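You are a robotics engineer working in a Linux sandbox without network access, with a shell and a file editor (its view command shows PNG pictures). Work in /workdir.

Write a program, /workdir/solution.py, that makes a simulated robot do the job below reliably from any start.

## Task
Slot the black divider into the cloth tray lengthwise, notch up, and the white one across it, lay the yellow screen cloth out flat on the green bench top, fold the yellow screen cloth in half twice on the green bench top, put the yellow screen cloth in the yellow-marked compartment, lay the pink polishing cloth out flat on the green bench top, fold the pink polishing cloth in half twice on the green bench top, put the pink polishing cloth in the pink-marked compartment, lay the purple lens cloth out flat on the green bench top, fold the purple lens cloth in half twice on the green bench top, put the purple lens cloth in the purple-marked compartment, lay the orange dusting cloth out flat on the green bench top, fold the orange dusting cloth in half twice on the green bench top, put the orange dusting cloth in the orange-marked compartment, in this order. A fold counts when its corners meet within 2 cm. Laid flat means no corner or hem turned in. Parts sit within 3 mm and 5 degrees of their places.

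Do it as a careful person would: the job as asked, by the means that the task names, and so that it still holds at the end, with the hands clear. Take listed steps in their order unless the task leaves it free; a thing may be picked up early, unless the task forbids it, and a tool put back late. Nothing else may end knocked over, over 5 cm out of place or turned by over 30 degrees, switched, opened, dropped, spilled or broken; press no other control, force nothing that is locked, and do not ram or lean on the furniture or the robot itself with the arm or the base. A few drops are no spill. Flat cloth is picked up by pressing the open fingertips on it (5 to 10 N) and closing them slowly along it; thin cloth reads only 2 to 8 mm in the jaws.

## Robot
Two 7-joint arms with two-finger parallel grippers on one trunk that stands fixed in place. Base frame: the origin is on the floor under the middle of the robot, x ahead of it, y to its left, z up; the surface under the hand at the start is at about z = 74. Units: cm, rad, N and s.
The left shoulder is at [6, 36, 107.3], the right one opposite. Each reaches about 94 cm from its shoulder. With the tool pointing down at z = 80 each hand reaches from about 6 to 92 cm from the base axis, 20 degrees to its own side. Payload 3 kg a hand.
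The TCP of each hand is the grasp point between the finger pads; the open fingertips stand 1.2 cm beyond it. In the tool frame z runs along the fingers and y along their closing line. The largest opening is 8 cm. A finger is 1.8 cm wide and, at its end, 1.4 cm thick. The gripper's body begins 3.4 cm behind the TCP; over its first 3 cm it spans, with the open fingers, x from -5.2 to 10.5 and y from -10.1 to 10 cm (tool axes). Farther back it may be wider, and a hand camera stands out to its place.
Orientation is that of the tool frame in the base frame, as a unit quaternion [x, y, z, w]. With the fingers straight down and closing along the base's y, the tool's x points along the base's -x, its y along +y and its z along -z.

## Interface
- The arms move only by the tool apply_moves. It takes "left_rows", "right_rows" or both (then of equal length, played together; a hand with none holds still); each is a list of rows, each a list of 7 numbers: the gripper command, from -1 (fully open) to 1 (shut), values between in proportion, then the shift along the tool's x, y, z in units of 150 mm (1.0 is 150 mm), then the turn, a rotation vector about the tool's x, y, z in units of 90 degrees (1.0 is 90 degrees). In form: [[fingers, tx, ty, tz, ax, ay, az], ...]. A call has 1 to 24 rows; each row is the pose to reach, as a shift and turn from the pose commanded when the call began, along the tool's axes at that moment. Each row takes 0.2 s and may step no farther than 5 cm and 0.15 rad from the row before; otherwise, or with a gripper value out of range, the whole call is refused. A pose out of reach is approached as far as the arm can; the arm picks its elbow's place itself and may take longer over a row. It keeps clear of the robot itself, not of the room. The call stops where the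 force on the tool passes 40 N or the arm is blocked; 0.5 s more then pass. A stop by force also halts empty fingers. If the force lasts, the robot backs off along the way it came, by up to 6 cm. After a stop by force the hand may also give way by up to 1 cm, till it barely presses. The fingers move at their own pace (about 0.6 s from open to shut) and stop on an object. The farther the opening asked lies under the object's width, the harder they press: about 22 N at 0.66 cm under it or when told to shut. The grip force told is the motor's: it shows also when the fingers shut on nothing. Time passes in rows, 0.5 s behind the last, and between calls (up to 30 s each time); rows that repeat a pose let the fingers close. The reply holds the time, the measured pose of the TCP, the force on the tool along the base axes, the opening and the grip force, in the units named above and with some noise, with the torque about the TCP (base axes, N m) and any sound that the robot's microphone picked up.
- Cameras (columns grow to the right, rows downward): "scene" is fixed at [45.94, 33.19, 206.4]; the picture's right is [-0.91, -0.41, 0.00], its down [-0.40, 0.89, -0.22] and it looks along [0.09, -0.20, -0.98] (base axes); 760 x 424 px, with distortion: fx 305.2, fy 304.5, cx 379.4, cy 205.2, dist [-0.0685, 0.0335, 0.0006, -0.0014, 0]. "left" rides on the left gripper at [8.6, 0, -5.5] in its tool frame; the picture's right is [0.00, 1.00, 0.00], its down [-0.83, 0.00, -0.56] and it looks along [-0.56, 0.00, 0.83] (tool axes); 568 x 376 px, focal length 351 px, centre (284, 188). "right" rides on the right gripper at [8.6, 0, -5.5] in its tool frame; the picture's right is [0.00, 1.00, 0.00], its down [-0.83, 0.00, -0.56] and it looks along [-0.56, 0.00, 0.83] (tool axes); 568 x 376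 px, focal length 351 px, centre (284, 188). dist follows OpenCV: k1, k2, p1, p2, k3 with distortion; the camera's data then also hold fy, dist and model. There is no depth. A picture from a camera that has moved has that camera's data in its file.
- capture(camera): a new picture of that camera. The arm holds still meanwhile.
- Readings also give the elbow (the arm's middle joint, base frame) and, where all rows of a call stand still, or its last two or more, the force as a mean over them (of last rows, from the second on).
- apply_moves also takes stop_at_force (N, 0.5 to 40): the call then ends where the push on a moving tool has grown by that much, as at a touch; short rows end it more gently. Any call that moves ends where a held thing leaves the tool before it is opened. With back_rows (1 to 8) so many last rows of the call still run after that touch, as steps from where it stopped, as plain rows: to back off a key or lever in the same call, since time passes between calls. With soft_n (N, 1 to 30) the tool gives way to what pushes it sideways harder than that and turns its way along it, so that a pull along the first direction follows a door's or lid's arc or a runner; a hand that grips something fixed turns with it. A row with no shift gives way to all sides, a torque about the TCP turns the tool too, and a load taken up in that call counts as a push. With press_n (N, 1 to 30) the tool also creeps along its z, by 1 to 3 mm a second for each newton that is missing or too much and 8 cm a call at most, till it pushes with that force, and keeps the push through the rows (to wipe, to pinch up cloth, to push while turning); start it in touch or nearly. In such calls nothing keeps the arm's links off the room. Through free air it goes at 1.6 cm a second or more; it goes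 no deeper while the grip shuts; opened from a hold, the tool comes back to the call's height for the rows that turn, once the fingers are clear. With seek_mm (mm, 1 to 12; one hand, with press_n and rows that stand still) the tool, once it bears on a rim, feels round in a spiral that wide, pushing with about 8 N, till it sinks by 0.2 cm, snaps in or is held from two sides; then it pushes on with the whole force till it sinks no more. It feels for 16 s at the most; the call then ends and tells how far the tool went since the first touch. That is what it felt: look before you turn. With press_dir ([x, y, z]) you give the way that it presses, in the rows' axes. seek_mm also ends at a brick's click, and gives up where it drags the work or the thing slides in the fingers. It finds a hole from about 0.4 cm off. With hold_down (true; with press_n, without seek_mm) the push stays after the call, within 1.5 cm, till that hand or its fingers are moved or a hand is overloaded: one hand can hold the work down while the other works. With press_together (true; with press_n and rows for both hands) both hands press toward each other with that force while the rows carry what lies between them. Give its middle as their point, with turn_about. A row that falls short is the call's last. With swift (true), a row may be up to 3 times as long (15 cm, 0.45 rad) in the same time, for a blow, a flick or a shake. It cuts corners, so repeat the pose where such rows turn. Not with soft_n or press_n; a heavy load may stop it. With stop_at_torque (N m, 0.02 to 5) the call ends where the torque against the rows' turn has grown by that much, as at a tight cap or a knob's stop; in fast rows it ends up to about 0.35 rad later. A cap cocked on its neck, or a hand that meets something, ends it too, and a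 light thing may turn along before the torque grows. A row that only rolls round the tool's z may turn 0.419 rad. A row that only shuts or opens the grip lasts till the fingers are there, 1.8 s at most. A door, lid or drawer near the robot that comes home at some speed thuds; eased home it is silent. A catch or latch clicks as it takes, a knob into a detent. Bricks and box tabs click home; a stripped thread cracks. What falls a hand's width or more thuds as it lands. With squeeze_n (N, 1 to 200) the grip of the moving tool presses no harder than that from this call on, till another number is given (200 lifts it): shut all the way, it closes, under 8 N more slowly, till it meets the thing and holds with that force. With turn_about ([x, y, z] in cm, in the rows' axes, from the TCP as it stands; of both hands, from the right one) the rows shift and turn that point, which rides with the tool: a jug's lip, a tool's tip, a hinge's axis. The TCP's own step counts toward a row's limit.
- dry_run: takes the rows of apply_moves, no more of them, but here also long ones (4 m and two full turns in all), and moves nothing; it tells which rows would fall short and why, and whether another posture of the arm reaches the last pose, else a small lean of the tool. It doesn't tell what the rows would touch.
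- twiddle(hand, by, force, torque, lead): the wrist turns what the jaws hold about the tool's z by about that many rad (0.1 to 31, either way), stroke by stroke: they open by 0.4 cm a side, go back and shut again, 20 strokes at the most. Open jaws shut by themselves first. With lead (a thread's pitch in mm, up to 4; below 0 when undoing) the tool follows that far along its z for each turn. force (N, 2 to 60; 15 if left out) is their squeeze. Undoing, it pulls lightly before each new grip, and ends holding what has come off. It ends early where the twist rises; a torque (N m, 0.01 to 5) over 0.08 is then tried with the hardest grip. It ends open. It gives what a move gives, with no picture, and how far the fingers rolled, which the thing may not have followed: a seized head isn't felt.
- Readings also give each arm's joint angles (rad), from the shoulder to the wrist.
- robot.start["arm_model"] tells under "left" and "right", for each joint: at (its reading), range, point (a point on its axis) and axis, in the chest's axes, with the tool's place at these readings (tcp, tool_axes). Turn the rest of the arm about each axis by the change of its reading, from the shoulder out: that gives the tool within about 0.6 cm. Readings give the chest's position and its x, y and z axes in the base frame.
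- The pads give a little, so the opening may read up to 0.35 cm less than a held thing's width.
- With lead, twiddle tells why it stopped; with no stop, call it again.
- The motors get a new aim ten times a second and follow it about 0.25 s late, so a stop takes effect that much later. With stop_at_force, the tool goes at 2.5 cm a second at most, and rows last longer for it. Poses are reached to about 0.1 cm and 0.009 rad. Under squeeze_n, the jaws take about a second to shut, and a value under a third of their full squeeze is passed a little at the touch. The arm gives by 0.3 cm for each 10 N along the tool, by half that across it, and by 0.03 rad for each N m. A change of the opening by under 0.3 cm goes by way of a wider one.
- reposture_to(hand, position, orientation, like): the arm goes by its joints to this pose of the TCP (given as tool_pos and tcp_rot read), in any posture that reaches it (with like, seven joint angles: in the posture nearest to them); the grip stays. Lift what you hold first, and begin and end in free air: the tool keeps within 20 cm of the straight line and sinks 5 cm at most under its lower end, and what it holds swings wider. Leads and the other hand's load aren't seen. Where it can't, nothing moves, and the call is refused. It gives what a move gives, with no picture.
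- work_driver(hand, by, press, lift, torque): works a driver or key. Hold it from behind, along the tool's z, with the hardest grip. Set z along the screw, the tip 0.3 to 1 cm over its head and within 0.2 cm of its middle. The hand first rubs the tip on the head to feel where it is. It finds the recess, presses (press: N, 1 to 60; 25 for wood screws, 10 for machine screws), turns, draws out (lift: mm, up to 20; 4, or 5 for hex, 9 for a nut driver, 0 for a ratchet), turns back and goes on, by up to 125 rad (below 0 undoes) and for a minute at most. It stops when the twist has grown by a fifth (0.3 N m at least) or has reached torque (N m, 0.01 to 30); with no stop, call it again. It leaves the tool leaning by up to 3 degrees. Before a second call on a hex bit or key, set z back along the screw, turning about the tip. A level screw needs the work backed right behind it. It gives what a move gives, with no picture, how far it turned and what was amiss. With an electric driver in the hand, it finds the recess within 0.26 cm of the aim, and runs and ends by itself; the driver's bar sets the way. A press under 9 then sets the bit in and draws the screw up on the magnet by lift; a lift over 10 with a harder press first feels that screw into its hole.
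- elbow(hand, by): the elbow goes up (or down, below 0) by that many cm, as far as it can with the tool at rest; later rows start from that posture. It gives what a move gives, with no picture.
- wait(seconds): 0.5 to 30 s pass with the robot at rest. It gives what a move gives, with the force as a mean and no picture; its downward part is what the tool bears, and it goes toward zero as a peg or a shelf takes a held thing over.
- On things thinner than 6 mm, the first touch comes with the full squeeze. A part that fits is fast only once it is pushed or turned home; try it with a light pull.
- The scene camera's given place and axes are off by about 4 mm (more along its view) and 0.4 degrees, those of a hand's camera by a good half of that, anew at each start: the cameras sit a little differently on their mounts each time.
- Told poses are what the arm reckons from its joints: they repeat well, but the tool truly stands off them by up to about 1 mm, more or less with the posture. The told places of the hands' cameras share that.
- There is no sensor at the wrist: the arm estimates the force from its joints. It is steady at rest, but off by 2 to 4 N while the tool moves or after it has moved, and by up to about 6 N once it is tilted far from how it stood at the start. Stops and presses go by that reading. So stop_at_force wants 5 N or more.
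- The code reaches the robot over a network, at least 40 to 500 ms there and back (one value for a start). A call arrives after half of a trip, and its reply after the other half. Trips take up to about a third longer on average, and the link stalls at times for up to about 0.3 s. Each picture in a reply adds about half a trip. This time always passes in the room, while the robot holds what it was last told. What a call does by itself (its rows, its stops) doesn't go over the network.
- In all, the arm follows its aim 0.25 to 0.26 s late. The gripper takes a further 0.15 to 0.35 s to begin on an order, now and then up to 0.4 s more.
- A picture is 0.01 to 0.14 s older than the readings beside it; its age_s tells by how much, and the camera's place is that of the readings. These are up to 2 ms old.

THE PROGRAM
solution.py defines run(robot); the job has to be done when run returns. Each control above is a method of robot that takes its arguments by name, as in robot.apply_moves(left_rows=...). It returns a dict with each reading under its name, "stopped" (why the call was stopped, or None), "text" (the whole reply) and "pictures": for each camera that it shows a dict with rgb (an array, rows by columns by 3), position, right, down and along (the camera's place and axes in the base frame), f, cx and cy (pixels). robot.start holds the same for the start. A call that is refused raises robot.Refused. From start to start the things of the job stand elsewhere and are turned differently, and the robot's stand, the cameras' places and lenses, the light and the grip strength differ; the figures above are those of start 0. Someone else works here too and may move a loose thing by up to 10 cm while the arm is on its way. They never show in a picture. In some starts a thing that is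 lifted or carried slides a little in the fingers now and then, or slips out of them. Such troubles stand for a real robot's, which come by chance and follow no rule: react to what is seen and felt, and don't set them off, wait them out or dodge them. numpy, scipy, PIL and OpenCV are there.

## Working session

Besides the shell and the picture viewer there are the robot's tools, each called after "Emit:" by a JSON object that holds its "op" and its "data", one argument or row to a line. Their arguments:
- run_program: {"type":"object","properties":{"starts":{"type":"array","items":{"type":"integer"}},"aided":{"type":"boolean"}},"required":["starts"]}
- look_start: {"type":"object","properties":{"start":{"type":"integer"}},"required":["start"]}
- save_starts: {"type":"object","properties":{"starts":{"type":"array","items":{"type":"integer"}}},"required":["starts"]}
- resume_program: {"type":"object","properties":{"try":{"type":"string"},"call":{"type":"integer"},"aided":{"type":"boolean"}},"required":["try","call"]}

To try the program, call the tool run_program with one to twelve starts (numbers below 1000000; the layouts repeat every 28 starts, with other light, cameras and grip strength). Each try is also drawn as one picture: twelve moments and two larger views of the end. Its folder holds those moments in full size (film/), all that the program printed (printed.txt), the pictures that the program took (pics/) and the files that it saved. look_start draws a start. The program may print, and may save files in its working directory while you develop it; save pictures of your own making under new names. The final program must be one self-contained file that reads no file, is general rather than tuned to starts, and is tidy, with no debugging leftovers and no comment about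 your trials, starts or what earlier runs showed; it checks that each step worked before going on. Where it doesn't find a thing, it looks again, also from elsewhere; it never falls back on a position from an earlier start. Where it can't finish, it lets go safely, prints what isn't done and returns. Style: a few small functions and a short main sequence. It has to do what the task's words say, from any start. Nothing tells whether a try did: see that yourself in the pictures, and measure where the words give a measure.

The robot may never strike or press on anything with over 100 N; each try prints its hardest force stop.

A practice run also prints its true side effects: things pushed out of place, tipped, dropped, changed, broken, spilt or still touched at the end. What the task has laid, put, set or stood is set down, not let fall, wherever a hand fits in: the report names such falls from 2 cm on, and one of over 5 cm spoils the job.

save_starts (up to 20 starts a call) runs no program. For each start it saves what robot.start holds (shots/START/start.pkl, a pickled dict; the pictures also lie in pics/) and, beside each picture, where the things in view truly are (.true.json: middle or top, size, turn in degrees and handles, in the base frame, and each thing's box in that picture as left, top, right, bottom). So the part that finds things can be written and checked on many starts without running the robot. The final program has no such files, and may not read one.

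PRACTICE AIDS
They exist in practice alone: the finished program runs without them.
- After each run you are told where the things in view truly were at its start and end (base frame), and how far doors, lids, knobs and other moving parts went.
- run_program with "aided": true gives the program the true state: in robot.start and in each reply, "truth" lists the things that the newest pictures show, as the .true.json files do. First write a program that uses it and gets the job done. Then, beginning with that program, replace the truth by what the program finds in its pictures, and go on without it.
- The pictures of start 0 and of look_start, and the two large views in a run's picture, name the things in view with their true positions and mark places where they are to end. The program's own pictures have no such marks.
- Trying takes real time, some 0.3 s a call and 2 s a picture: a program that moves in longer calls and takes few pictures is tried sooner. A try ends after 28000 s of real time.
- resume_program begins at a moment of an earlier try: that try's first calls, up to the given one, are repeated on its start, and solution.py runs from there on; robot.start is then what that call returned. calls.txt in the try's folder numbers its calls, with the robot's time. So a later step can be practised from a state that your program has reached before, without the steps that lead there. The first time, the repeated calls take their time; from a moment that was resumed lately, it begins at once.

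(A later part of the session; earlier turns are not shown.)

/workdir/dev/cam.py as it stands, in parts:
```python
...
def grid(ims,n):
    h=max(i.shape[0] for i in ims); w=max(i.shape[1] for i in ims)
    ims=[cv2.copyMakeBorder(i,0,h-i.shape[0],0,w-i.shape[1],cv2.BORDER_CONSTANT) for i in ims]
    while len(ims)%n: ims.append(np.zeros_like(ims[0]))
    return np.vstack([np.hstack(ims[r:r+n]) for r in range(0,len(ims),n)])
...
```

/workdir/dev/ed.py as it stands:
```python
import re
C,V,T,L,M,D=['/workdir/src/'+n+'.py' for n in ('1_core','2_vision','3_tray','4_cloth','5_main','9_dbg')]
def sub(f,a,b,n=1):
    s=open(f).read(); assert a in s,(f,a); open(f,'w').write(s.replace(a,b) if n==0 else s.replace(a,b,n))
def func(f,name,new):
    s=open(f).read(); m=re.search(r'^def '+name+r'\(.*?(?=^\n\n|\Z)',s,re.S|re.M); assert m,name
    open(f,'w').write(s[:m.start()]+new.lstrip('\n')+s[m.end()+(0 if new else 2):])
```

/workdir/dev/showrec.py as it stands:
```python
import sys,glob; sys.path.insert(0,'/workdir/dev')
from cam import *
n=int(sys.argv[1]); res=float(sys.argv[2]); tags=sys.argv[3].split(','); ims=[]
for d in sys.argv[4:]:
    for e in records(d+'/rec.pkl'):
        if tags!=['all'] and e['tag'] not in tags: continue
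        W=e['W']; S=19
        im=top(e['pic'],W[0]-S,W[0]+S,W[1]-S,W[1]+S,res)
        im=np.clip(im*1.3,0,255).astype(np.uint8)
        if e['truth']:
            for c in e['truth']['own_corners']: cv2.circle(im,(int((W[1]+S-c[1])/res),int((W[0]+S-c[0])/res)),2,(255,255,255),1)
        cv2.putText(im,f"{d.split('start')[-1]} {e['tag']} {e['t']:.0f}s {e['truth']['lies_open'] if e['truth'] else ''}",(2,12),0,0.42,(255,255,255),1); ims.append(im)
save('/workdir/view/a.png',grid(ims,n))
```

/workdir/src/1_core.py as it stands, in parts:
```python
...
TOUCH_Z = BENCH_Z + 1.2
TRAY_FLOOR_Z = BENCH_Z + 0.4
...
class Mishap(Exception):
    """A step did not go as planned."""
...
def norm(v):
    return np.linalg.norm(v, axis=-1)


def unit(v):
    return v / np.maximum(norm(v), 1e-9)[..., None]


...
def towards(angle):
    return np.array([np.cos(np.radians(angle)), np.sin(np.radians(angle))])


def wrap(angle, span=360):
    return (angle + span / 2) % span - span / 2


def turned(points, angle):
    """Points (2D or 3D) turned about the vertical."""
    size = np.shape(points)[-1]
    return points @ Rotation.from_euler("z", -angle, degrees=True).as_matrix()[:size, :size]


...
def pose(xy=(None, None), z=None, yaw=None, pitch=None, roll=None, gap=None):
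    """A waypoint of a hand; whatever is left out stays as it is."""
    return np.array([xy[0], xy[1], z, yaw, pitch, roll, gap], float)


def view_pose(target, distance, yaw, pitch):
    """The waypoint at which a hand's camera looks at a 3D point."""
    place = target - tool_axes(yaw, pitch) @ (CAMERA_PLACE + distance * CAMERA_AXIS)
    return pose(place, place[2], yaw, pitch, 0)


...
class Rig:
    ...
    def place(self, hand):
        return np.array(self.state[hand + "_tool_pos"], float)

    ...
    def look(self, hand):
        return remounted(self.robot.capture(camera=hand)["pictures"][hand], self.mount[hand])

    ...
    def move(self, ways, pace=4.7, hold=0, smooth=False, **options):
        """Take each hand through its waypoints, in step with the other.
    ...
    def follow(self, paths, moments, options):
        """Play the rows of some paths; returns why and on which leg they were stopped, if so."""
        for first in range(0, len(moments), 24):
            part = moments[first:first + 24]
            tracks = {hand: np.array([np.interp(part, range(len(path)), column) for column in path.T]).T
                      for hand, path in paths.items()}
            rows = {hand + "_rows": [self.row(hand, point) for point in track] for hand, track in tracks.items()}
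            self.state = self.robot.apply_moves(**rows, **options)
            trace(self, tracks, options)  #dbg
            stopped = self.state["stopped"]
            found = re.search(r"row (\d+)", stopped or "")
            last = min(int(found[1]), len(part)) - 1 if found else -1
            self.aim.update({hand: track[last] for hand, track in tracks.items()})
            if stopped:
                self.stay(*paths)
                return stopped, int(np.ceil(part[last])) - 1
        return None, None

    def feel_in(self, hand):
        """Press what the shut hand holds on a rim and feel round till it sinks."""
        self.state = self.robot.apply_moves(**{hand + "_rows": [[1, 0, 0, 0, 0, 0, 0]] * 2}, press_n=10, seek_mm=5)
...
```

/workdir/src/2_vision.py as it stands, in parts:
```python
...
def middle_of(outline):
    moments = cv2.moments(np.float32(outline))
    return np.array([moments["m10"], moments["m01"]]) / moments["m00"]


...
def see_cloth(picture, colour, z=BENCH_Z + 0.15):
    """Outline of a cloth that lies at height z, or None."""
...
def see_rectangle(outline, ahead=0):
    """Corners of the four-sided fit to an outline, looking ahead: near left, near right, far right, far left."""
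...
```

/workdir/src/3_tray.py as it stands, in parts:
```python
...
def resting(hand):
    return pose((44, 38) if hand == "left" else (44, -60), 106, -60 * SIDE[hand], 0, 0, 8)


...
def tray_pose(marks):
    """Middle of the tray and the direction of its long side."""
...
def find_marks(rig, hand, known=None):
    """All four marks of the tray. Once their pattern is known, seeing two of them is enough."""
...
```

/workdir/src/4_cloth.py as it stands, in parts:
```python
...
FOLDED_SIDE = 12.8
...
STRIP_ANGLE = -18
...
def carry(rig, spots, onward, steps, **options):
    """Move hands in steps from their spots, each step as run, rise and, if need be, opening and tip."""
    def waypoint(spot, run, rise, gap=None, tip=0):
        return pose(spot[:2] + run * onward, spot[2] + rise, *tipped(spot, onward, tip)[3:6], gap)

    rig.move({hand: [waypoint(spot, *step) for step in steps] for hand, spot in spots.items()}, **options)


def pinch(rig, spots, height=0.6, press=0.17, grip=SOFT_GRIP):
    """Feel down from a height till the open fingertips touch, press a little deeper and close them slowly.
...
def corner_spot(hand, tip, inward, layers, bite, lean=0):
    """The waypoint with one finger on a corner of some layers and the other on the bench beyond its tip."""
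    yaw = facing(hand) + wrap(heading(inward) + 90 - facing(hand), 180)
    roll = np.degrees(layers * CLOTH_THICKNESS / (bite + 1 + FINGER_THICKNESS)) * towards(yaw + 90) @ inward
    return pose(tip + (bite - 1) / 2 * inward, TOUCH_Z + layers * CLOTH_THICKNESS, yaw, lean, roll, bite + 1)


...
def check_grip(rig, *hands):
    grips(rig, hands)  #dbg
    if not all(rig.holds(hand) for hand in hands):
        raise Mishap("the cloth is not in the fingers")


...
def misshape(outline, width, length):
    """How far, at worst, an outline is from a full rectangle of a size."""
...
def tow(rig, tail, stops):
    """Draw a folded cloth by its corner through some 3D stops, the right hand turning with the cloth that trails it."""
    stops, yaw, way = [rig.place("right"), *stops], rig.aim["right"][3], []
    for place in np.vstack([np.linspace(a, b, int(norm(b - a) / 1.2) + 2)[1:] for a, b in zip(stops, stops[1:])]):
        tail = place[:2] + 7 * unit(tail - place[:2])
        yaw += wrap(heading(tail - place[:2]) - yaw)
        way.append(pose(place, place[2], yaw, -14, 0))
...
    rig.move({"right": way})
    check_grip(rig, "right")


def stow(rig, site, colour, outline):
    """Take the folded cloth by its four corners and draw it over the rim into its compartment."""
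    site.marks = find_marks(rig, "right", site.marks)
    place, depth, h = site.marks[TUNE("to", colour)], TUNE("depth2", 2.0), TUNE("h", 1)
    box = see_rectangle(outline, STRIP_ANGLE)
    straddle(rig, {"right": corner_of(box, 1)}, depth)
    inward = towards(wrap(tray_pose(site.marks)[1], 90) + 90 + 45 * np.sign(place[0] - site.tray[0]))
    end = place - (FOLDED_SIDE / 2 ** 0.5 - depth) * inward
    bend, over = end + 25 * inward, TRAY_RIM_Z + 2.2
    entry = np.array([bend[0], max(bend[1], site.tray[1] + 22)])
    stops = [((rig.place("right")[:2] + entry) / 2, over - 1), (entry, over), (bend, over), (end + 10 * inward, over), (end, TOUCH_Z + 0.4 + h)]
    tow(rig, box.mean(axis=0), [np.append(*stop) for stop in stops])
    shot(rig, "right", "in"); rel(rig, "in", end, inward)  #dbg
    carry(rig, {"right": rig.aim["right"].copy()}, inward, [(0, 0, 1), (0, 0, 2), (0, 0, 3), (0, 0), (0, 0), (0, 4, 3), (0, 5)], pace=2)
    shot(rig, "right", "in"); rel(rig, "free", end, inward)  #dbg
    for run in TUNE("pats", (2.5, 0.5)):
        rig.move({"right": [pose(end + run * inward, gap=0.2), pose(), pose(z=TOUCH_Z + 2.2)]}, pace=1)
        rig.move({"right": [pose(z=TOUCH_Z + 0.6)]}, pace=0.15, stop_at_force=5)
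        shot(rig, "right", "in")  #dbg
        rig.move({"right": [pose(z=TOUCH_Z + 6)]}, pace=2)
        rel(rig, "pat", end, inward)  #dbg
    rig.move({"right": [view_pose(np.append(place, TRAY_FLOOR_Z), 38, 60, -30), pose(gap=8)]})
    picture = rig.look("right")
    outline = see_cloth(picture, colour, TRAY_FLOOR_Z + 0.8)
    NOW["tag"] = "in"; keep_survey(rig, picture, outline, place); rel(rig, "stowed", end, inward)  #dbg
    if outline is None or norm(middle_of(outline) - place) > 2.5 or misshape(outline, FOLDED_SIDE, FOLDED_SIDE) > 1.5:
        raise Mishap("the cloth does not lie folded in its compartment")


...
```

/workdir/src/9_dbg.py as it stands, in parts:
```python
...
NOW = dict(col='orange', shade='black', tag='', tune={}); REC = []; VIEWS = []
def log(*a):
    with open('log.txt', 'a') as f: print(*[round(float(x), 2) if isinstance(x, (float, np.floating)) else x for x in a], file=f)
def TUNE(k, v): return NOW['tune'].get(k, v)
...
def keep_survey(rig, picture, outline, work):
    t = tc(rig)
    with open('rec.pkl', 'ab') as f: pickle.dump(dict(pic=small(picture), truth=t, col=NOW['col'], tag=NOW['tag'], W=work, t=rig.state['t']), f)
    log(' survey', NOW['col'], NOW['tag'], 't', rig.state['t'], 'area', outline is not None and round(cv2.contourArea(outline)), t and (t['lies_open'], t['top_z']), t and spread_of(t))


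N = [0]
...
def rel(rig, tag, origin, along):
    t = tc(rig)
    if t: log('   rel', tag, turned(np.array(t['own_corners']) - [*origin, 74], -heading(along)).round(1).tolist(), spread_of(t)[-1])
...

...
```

```bash
cd /workdir; ls dev; cat dev/setup32.py dev/r11.py dev/r8.py dev/v.sh dev/both.sh dev/lastn.sh dev/build.sh dev/sum.sh
```

```text
base0.py
both.sh
build.sh
cam.py
cl0.py
cl1.py
cl2.py
clear.py
e1.py
e2.py
e3.py
e4.py
e5.py
ed.py
f2.py
kin.py
last.sh
lastn.sh
m1.py
m2.py
m3.py
mock.py
mont.py
old_tray.py
r10.py
r11.py
r12.py
r2.py
r3.py
r4.py
r5.py
r6.py
r7.py
r8.py
r9.py
setup32.py
setup57.py
showclose.py
showhang.py
showrec.py
src_old
sum.sh
t1.py
t9.py
trial.py
v.sh
vis0.py
x.py
x3.py
zoom.py
def setup(robot, colour='yellow', off=0):
    rig = Rig(robot); NOW['col'] = colour
    rig.mount = {h: np.array(m) for h, m in {'left': [-0.014, -0.12, 0.048, -0.215, 0.088, 0.006], 'right': [0.286, -0.242, -0.017, 0.093, -0.191, 0.006]}.items()}
    return rig, Site(dict(zip(COLOURS, np.array([45, -31 + off]) + np.array([[-8.7, 8.2], [8.7, 8.2], [-8.7, -8.2], [8.7, -8.2]]))))
def run(robot):
    rig, site = setup(robot); colour = 'yellow'; NOW['tune'].update(V)
    try:
        stow(rig, site, colour, see_cloth(rig.look('left'), colour))
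    except Exception: log(traceback.format_exc().split('\n')[-4:])
def run(robot):
    rig, site = setup(robot); colour = 'yellow'; NOW['tune'].update(V)
    try:
        outline = fold_second(rig, site, colour, see_cloth(rig.look('left'), colour))
        stow(rig, site, colour, outline)
    except Exception: log(traceback.format_exc())
#!/bin/bash
# dev/v.sh setupNN rN "dict(...)"
cd /workdir; (cat dev/$1.py dev/$2.py; echo "V = $3") > dev/m2.py; bash dev/build.sh dev/m2.py
#!/bin/bash
cd /workdir; bash dev/lastn.sh 1 | grep -v "elbow\|marks"; python3 dev/showclose.py 4 1 $(ls -d runs/* | tail -1) && python3 - <<'P'
import cv2,numpy as np
a,b=cv2.imread('view/a.png'),cv2.imread('view/b.png'); w=max(a.shape[1],b.shape[1])
cv2.imwrite('view/a.png',np.vstack([cv2.copyMakeBorder(i,0,0,0,w-i.shape[1],0) for i in (a,b)]))
P
date
#!/bin/bash
# logs and pictures of the newest N resumes, one row each
cd /workdir; python3 - $1 <<'P'
import sys,glob,os,cv2,numpy as np
rows=[]
for d in sorted(glob.glob('runs/*'))[-int(sys.argv[1]):]:
    print('==',d); print(''.join(l[:170].rstrip()+'\n' for l in open(d+'/log.txt')),end=''); ims=[]
    if os.path.exists(d+'/rec.pkl'): os.system(f'python3 dev/showrec.py 9 0.11 all {d}'); im=cv2.imread('view/a.png'); ims.append(im[:,im.any(axis=(0,2))])
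    ims+=[cv2.imread(f) for f in sorted(glob.glob(d+'/x_*.png'))]
    if ims: h=max(i.shape[0] for i in ims); rows.append(np.hstack([cv2.copyMakeBorder(i,0,h-i.shape[0],0,0,0) for i in ims]))
w=max(i.shape[1] for i in rows); cv2.imwrite('view/a.png',np.vstack([cv2.copyMakeBorder(i,0,0,0,w-i.shape[1],0) for i in rows]))
P
#!/bin/bash
cd /workdir; cat src/[1-8]*.py src/9_dbg.py $1 > solution.py; python3 -m py_compile solution.py && wc -l solution.py
#!/bin/bash
# one-line-per-event summary of a batch: dev/sum.sh 030 [regex]
cd /workdir; for d in runs/$1_*; do echo "== ${d#runs/}"; grep -E "${2:-MISHAP|DONE|survey|Error|Refused|!!|SOUND|elbow}" $d/log.txt | cut -c1-${3:-130}; done
```

```bash
cd /workdir && python3 - <<'P'
exec(open('dev/ed.py').read())
sub(L, '''    rig.move({"right": way})
    check_grip(rig, "right")
''', '''    way = film_tow(rig, way)  #dbg
    rig.move({"right": way})
    check_grip(rig, "right")
''')
open(D,'a').write('''
def film_tow(rig, way):
    if not TUNE('film', 0): return way
    cuts = [0] + [len(way) - k for k in TUNE('film', 0)]
    rig.move({'left': [view_pose(np.array([*TUNE('at', (45, -16)), 76.0]), 36, -90, 5)]})
    for a, b in zip(cuts, cuts[1:]):
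        rig.move({'right': way[a:b]}); N[0] += 1
        im = rig.look('left')['rgb'][::-1, ::-1, ::-1][40:300, 110:460]
        cv2.imwrite(f'x_{N[0]:02d}film.png', cv2.resize(np.clip(im * (110 / im.mean()), 0, 255).astype(np.uint8), None, fx=.8, fy=.8, interpolation=cv2.INTER_AREA))
    return way[cuts[-1] - 1:]
''')
P
bash dev/v.sh setup32 r11 "dict(film=(21,17,14,11,8,4,0), pats=())"
```

```text
1227 solution.py
```

Emit:
{"op": "resume_program", "data": {
  "try": "072_start32",
  "call": 194,
  "aided": true
}}

```text
start 32: the program ran to its end; ended at 480 s after 9 calls; force stops 0; side effects: cl yellow is still touched; picture: runs/074_start32/film.png
truly, at the start (base frame, cm): black divider middle [68.6, 5.7, 76.5], turned -80.0 degrees; white divider middle [73.8, 6.6, 76.5], turned -80.0 degrees; yellow screen cloth middle [35.2, 27.4, 75.7], its own corners [[38.9, 26.5, 74.1], [34.3, 35.1, 74.1], [31.3, 21.8, 74.6], [36.6, 16.1, 74.2]], 22% lying open; green bench top top [63.0, 2.5, 74.0], turned 90.0 degrees; yellow-marked compartment top [36.3, -22.8, 74.4], turned -90.0 degrees; pink polishing cloth middle [37.8, 51.6, 75.8], its own corners [[39.9, 44.9, 74.1], [32.3, 53.0, 74.1], [33.4, 63.5, 74.1], [42.4, 48.2, 74.2]], 38% lying open; pink-marked compartment top [53.7, -22.8, 74.4], turned -90.0 degrees; purple lens cloth middle [59.2, 52.7, 75.5], its own corners [[61.9, 57.5, 74.1], [56.0, 63.1, 74.1], [49.4, 58.6, 75.8], [58.7, 49.1, 74.1]], 38% lying open; purple-marked compartment top [36.3, -39.2, 74.4], turned -90.0 degrees; orange dusting cloth middle [64.5, 19.1, 77.4], its own corners [[62.5, 12.9, 74.9], [57.1, 19.4, 74.1], [61.9, 18.4, 78.7], [74.6, 16.9, 77.0]], 23% lying open; orange-marked compartment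 top [53.7, -39.2, 74.4], turned -90.0 degrees; divider stand middle [71.2, 6.1, 75.0], turned -80.0 degrees; cloth tray middle [45.0, -31.0, 76.0], turned -90.0 degrees
truly, at the end (base frame, cm): black divider middle [45.0, -31.0, 76.1], turned -180.0 degrees; white divider middle [45.0, -30.9, 76.1], turned -90.0 degrees; yellow screen cloth middle [41.1, 8.2, 74.8], its own corners [[34.4, 4.7, 75.6], [34.6, 5.6, 76.2], [34.9, 4.7, 75.0], [34.7, 4.8, 74.9]], 22% lying open; green bench top top [63.0, 2.5, 74.0], turned 90.0 degrees; yellow-marked compartment top [36.3, -22.8, 74.4], turned -90.0 degrees; pink polishing cloth middle [37.8, 51.6, 75.8], its own corners [[39.9, 44.9, 74.1], [32.3, 53.0, 74.1], [33.4, 63.5, 74.1], [42.4, 48.2, 74.2]], 38% lying open; pink-marked compartment top [53.7, -22.8, 74.4], turned -90.0 degrees; purple lens cloth middle [59.2, 52.7, 75.5], its own corners [[61.9, 57.5, 74.1], [56.0, 63.1, 74.1], [49.4, 58.6, 75.8], [58.7, 49.1, 74.1]], 38% lying open; purple-marked compartment top [36.3, -39.2, 74.4], turned -90.0 degrees; orange dusting cloth middle [84.3, 33.4, 76.1], its own corners [[79.6, 31.6, 74.1], [77.7, 32.6, 74.1], [78.4, 37.2, 74.2], [85.6, 31.7, 74.1]], 25% lying open; orange-marked compartment top [53.7, -39.2, 74.4], turned -90.0 degrees; divider stand middle [71.4, 6.2, 75.0], turned -81.0 degrees; cloth tray middle [45.0, -31.0, 76.0], turned -90.0 degrees
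```

```bash
cd /workdir && cat > dev/grid.sh <<'E'
#!/bin/bash
# log of newest resume + its pictures in a grid: dev/grid.sh ncols
cd /workdir; python3 - ${1:-4} ${2:-1} <<'P'
import sys,glob,os,cv2,numpy as np
n=int(sys.argv[1]); ims=[]
for d in sorted(glob.glob('runs/*'))[-int(sys.argv[2]):]:
    print('==',d); print(''.join(l[:170].rstrip()+'\n' for l in open(d+'/log.txt') if 'elbow' not in l and 'marks' not in l),end='')
    ims+=[cv2.imread(f) for f in sorted(glob.glob(d+'/x_*film.png'))]
    if os.path.exists(d+'/rec.pkl'): os.system(f'python3 dev/showrec.py 9 0.11 all {d}'); im=cv2.imread('view/a.png'); im=im[:,im.any(axis=(0,2))]; ims.append(cv2.resize(im,None,fx=208/im.shape[0],fy=208/im.shape[0],interpolation=cv2.INTER_AREA)[:,:280])
    while len(ims)%n: ims.append(np.zeros((1,1,3),np.uint8))
h=max(i.shape[0] for i in ims); w=max(i.shape[1] for i in ims)
ims=[cv2.copyMakeBorder(i,0,h-i.shape[0],0,w-i.shape[1],0) for i in ims]
cv2.imwrite('view/a.png',np.vstack([np.hstack(ims[k:k+n]) for k in range(0,len(ims),n)]))
P
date
E
bash dev/grid.sh 4
```

```text
== runs/074_start32
   pinch 476.7 0 [75.17] [(0.1, 0.55)]
   grips 0.55 20.8 [ 1.1 -0.1  0.2]
   !! 478.7 {'left': 11.887214387829049}
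   !! 479.5 {'right': 20.787562950938728}
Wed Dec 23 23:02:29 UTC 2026Traceback (most recent call last):
  File "<stdin>", line 8, in <module>
ValueError: max() iterable argument is empty
```

View /workdir/view/a.png

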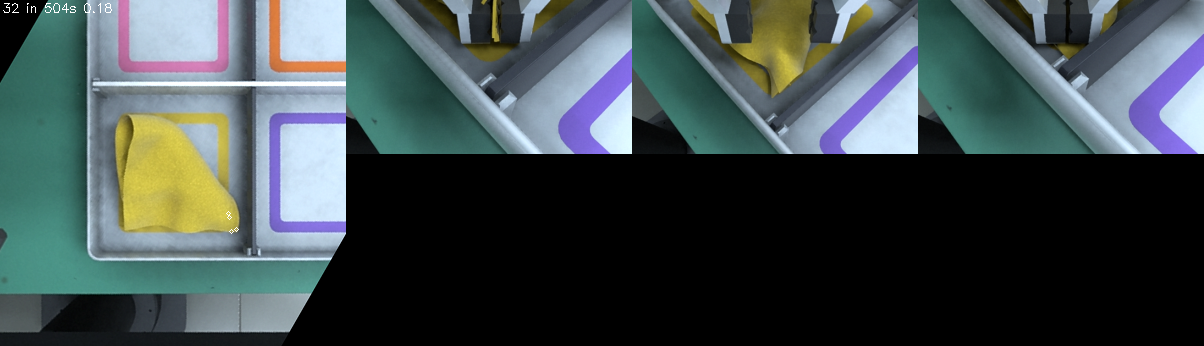

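```bash
cd /workdir && python3 - <<'P'
exec(open('dev/ed.py').read())
sub(C, '''                return stopped, int(np.ceil(part[last])) - 1
        return None, None
''', '''                return stopped, int(np.ceil(part[last])) - 1
            if first + 24 < len(moments) and any(norm(self.place(hand) - self.aim[hand][:3]) > 0.25 for hand in paths):
                return "a hand falls short", int(part[-1])
        return None, None
''')
s=open(D).read()
s=s.replace('''    rig.move({'left': [view_pose(np.array([*TUNE('at', (45, -16)), 76.0]), 36, -90, 5)]})
    for a, b in zip(cuts, cuts[1:]):
        rig.move({'right': way[a:b]}); N[0] += 1
        im = rig.look('left')['rgb'][::-1, ::-1, ::-1][40:300, 110:460]
''','''    for a, b in zip(cuts, cuts[1:]):
        rig.move({'right': way[a:b]}); N[0] += 1
        if not a: rig.move({'left': [view_pose(np.array([*TUNE('at', (45, -14)), 76.0]), 50, -90, 22)]})
        im = rig.look('left')['rgb'][:, :, ::-1][90:246, 179:389]
''').replace("fx=.8, fy=.8, interpolation=cv2.INTER_AREA))\n    return way","fx=4/3, fy=4/3))\n    return way")
open(D,'w').write(s)
P
grep -n "0.25 for hand" src/1_core.py; bash dev/v.sh setup32 r11 "dict(film=(21,17,14,11,8,4,0), pats=())"
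```

```text
174:            if first + 24 < len(moments) and any(norm(self.place(hand) - self.aim[hand][:3]) > 0.25 for hand in paths):
1229 solution.py
```

Emit:
{"op": "resume_program", "data": {
  "try": "072_start32",
  "call": 194,
  "aided": true
}}

```text
start 32: the program ran to its end; ended at 500 s after 28 calls; force stops 0; side effects: none; picture: runs/075_start32/film.png
truly, at the start (base frame, cm): black divider middle [68.6, 5.7, 76.5], turned -80.0 degrees; white divider middle [73.8, 6.6, 76.5], turned -80.0 degrees; yellow screen cloth middle [35.2, 27.4, 75.7], its own corners [[38.9, 26.5, 74.1], [34.3, 35.1, 74.1], [31.3, 21.8, 74.6], [36.6, 16.1, 74.2]], 22% lying open; green bench top top [63.0, 2.5, 74.0], turned 90.0 degrees; yellow-marked compartment top [36.3, -22.8, 74.4], turned -90.0 degrees; pink polishing cloth middle [37.8, 51.6, 75.8], its own corners [[39.9, 44.9, 74.1], [32.3, 53.0, 74.1], [33.4, 63.5, 74.1], [42.4, 48.2, 74.2]], 38% lying open; pink-marked compartment top [53.7, -22.8, 74.4], turned -90.0 degrees; purple lens cloth middle [59.2, 52.7, 75.5], its own corners [[61.9, 57.5, 74.1], [56.0, 63.1, 74.1], [49.4, 58.6, 75.8], [58.7, 49.1, 74.1]], 38% lying open; purple-marked compartment top [36.3, -39.2, 74.4], turned -90.0 degrees; orange dusting cloth middle [64.5, 19.1, 77.4], its own corners [[62.5, 12.9, 74.9], [57.1, 19.4, 74.1], [61.9, 18.4, 78.7], [74.6, 16.9, 77.0]], 23% lying open; orange-marked compartment top [53.7, -39.2, 74.4], turned -90.0 degrees; divider stand middle [71.2, 6.1, 75.0], turned -80.0 degrees; cloth tray middle [45.0, -31.0, 76.0], turned -90.0 degrees
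truly, at the end (base frame, cm): black divider middle [45.0, -31.0, 76.1], turned -180.0 degrees; white divider middle [45.0, -30.9, 76.1], turned -90.0 degrees; yellow screen cloth middle [35.0, -22.5, 75.9], its own corners [[30.2, -29.1, 77.2], [30.4, -28.7, 77.4], [31.3, -28.1, 74.5], [31.5, -29.5, 76.3]], 21% lying open; green bench top top [63.0, 2.5, 74.0], turned 90.0 degrees; yellow-marked compartment top [36.3, -22.8, 74.4], turned -90.0 degrees; pink polishing cloth middle [37.8, 51.6, 75.8], its own corners [[39.9, 44.9, 74.1], [32.3, 53.0, 74.1], [33.4, 63.5, 74.1], [42.4, 48.2, 74.2]], 38% lying open; pink-marked compartment top [53.7, -22.8, 74.4], turned -90.0 degrees; purple lens cloth middle [59.2, 52.7, 75.5], its own corners [[61.9, 57.5, 74.1], [56.0, 63.1, 74.1], [49.4, 58.6, 75.8], [58.7, 49.1, 74.1]], 38% lying open; purple-marked compartment top [36.3, -39.2, 74.4], turned -90.0 degrees; orange dusting cloth middle [84.3, 33.4, 76.1], its own corners [[79.6, 31.6, 74.1], [77.7, 32.6, 74.1], [78.4, 37.2, 74.2], [85.6, 31.7, 74.1]], 25% lying open; orange-marked compartment top [53.7, -39.2, 74.4], turned -90.0 degrees; cloth tray middle [45.0, -31.0, 76.0], turned -90.0 degrees; divider stand middle [71.4, 6.2, 75.0], turned -81.0 degrees
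```

```bash
cd /workdir && bash dev/grid.sh 4
```

```text
== runs/075_start32
   pinch 477.3 0 [75.19] [(0.5, 0.52)]
   grips 0.52 21.5 [ 1.   0.1 -0.4]
   grips 0.47 20.3 [ 1.  -0.1 -0.3]
   rel in [[-1.5, -0.1, 4.1], [-0.8, 0.6, 4.0], [-1.0, -0.2, 1.1], [-0.9, -0.2, 3.1]] 3.0
   rel free [[-1.8, -0.2, 3.2], [-1.3, -0.1, 3.4], [-0.3, -0.3, 0.5], [-1.1, -1.4, 2.3]] 3.1
 survey yellow in t 499.8 area 156 (0.21, 78.7) [0.5 1.6 1.7 2.3 3.1 3.1]
   rel stowed [[-1.8, -0.2, 3.2], [-1.3, -0.1, 3.4], [-0.3, -0.3, 0.5], [-1.1, -1.4, 2.3]] 3.1
  shape [10.65 12.86 13.42 12.19] blunt 1.45 ragged 1.28
['  File "solution.py", line 1081, in stow', '    raise Mishap("the cloth does not lie folded in its compartment")', '<run_path>.Mishap: the cloth does not lie folded in
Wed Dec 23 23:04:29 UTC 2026
```

View /workdir/view/a.png

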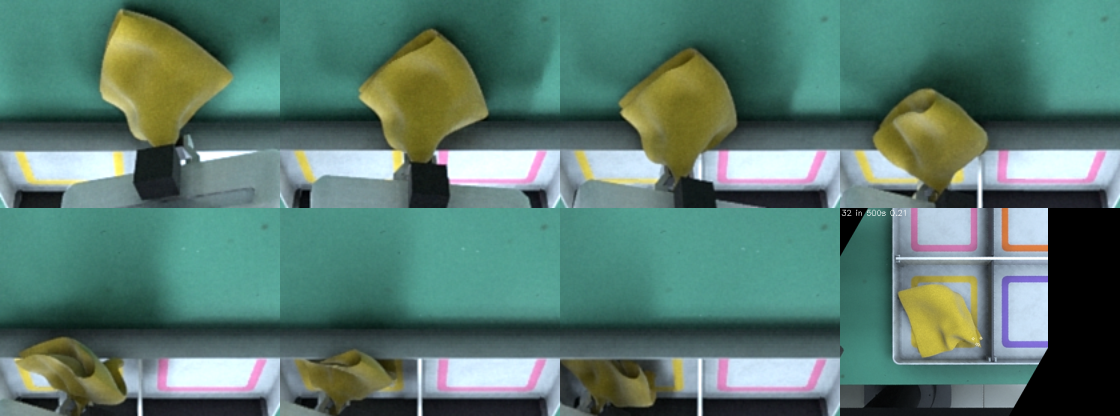

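```bash
cd /workdir && cp src/4_cloth.py dev/cloth_tow.py && python3 - <<'P'
exec(open('dev/ed.py').read())
func(L,'tow','')
func(L,'stow','''def stow(rig, site, colour, outline):
    """Lift the folded cloth by the middle of its last crease and draw it down into its compartment."""
    site.marks = find_marks(rig, "right", site.marks)
    place, bite = site.marks[TUNE("to", colour)], TUNE("bite", 3)
    box = see_rectangle(outline, STRIP_ANGLE)
    inward = turned(unit(box[3] - box[2]), 90)
    spot = corner_spot("right", (box[2] + box[3]) / 2 - 0.5 * inward, inward, 3.3, bite + 0.5, lean=-4)
    pinch(rig, {"right": spot}, 0.7, 0.1)
    carry(rig, {"right": spot}, inward, [(0, 3), (2, 9), (3, 15)], pace=1.5)
    check_grip(rig, "right")
    rel(rig, "up", box[1], -inward); film(rig, rig.place("right") - [0, 0, 6], -60, 50)  #dbg
    yaw = wrap(tray_pose(site.marks)[1], 90)
    onward = towards(yaw - 90)
    end = {"right": pose(place + 4.2 * onward, TOUCH_Z + 0.4, yaw, -4, 0)}
    carry(rig, end, onward, [(-15, 16)], smooth=True, hold=3)
    film(rig, np.append(place, 79), -50, 30)  #dbg
    for step in TUNE("drape", [(-15, 12.5), (-10.5, 11.5), (-7, 8), (-3.5, 4), (0, 1)]):
        carry(rig, end, onward, [step], pace=2)
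        film(rig); rel(rig, "drape", place, onward)  #dbg
    carry(rig, end, onward, [(0, 1, 2), (0, 1, 3), (0, 1), (0, 1), (0.5, 2.5), (1, 5)])
    film(rig); TUNE("film", 0) and rig.move({"left": [resting("left")]})  #dbg
    rig.move({"right": [view_pose(np.append(place, TRAY_FLOOR_Z), 38, 60, -30), pose(gap=8)]})
    picture = rig.look("right")
    outline = see_cloth(picture, colour, TRAY_FLOOR_Z + 0.8)
    NOW["tag"] = "in"; keep_survey(rig, picture, outline, place); rel(rig, "stowed", place, onward)  #dbg
    if outline is None or norm(middle_of(outline) - place) > 2.5 or misshape(outline, FOLDED_SIDE, FOLDED_SIDE) > 1.5:
        raise Mishap("the cloth does not lie folded in its compartment")
''')
s=open(D).read(); s=s[:s.index('def film_tow')]
s+='''def film(rig, target=None, yaw=0, pitch=0, dist=48, hand='left'):
    if not TUNE('film', 0): return
    if target is not None: rig.move({hand: [view_pose(target, dist, yaw, pitch)]})
    N[0] += 1; im = rig.look(hand)['rgb'][::-1, ::-1, ::-1][110:266, 179:389]
    cv2.imwrite(f'x_{N[0]:02d}film.png', cv2.resize(np.clip(im * (110 / im.mean()), 0, 255).astype(np.uint8), None, fx=4/3, fy=4/3))
'''
open(D,'w').write(s)
sub(L,'-60, 50)  #dbg','-85, 40)  #dbg'); sub(L,'-50, 30)  #dbg','-125, 30)  #dbg')
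P
bash dev/v.sh setup32 r11 "dict(film=1)"
```

```text
1213 solution.py
```

Emit:
{"op": "resume_program", "data": {
  "try": "072_start32",
  "call": 194,
  "aided": true
}}

```text
start 32: the program ran to its end; ended at 503 s after 27 calls; force stops 0; side effects: none; picture: runs/076_start32/film.png
truly, at the start (base frame, cm): black divider middle [68.6, 5.7, 76.5], turned -80.0 degrees; white divider middle [73.8, 6.6, 76.5], turned -80.0 degrees; yellow screen cloth middle [35.2, 27.4, 75.7], its own corners [[38.9, 26.5, 74.1], [34.3, 35.1, 74.1], [31.3, 21.8, 74.6], [36.6, 16.1, 74.2]], 22% lying open; green bench top top [63.0, 2.5, 74.0], turned 90.0 degrees; yellow-marked compartment top [36.3, -22.8, 74.4], turned -90.0 degrees; pink polishing cloth middle [37.8, 51.6, 75.8], its own corners [[39.9, 44.9, 74.1], [32.3, 53.0, 74.1], [33.4, 63.5, 74.1], [42.4, 48.2, 74.2]], 38% lying open; pink-marked compartment top [53.7, -22.8, 74.4], turned -90.0 degrees; purple lens cloth middle [59.2, 52.7, 75.5], its own corners [[61.9, 57.5, 74.1], [56.0, 63.1, 74.1], [49.4, 58.6, 75.8], [58.7, 49.1, 74.1]], 38% lying open; purple-marked compartment top [36.3, -39.2, 74.4], turned -90.0 degrees; orange dusting cloth middle [64.5, 19.1, 77.4], its own corners [[62.5, 12.9, 74.9], [57.1, 19.4, 74.1], [61.9, 18.4, 78.7], [74.6, 16.9, 77.0]], 23% lying open; orange-marked compartment top [53.7, -39.2, 74.4], turned -90.0 degrees; divider stand middle [71.2, 6.1, 75.0], turned -80.0 degrees; cloth tray middle [45.0, -31.0, 76.0], turned -90.0 degrees
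truly, at the end (base frame, cm): black divider middle [45.0, -31.0, 76.1], turned -180.0 degrees; white divider middle [45.0, -30.9, 76.1], turned -90.0 degrees; yellow screen cloth middle [35.8, -22.7, 75.0], its own corners [[31.4, -15.8, 75.3], [30.2, -18.8, 75.4], [28.9, -17.1, 74.5], [30.1, -16.2, 74.7]], 27% lying open; green bench top top [63.0, 2.5, 74.0], turned 90.0 degrees; yellow-marked compartment top [36.3, -22.8, 74.4], turned -90.0 degrees; pink polishing cloth middle [37.8, 51.6, 75.8], its own corners [[39.9, 44.9, 74.1], [32.3, 53.0, 74.1], [33.4, 63.5, 74.1], [42.4, 48.2, 74.2]], 38% lying open; pink-marked compartment top [53.7, -22.8, 74.4], turned -90.0 degrees; purple lens cloth middle [59.2, 52.7, 75.5], its own corners [[61.9, 57.5, 74.1], [56.0, 63.1, 74.1], [49.4, 58.6, 75.8], [58.7, 49.1, 74.1]], 38% lying open; purple-marked compartment top [36.3, -39.2, 74.4], turned -90.0 degrees; orange dusting cloth middle [84.3, 33.4, 76.1], its own corners [[79.6, 31.6, 74.1], [77.7, 32.6, 74.1], [78.4, 37.2, 74.2], [85.6, 31.7, 74.1]], 25% lying open; orange-marked compartment top [53.7, -39.2, 74.4], turned -90.0 degrees; cloth tray middle [45.0, -31.0, 76.0], turned -90.0 degrees
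```

```bash
cd /workdir && bash dev/grid.sh 5
```

```text
== runs/076_start32
   pinch 475.0 0 [75.51] [(3.4, 0.96)]
   grips 0.39 27.9 [5.4 1.3 9. ]
   rel up [[6.6, 1.5, 4.1], [6.6, 0.0, 8.1], [8.4, -0.7, 5.0], [7.8, -0.1, 4.3]] 4.3
   rel drape [[-12.8, -4.7, 1.6], [-13.2, -6.3, 5.8], [-11.0, -7.1, 2.7], [-11.3, -6.3, 1.8]] 4.5
   rel drape [[-10.5, -4.7, 1.4], [-9.4, -6.2, 5.0], [-8.8, -7.4, 2.3], [-9.9, -6.1, 1.6]] 4.1
   rel drape [[-11.5, -4.5, 2.0], [-9.0, -6.2, 4.8], [-10.0, -7.3, 2.3], [-10.9, -6.0, 1.9]] 4.1
   rel drape [[-7.6, -5.1, 2.7], [-5.3, -6.3, 1.3], [-7.1, -7.6, 0.5], [-7.8, -6.4, 1.7]] 3.4
   rel drape [[-6.9, -4.9, 1.3], [-3.6, -5.9, 1.4], [-5.6, -7.4, 0.5], [-6.5, -6.2, 0.8]] 3.4
 survey yellow in t 502.8 area 155 (0.27, 77.7) [1.5 1.5 2.3 2.7 2.9 3.2]
   rel stowed [[-6.9, -4.9, 1.3], [-3.9, -6.1, 1.4], [-5.6, -7.4, 0.5], [-6.5, -6.2, 0.7]] 3.2
  shape [12.87 12.51 11.73 13.1 ] blunt 1.22 ragged 0.98
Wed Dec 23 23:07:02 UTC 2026
```

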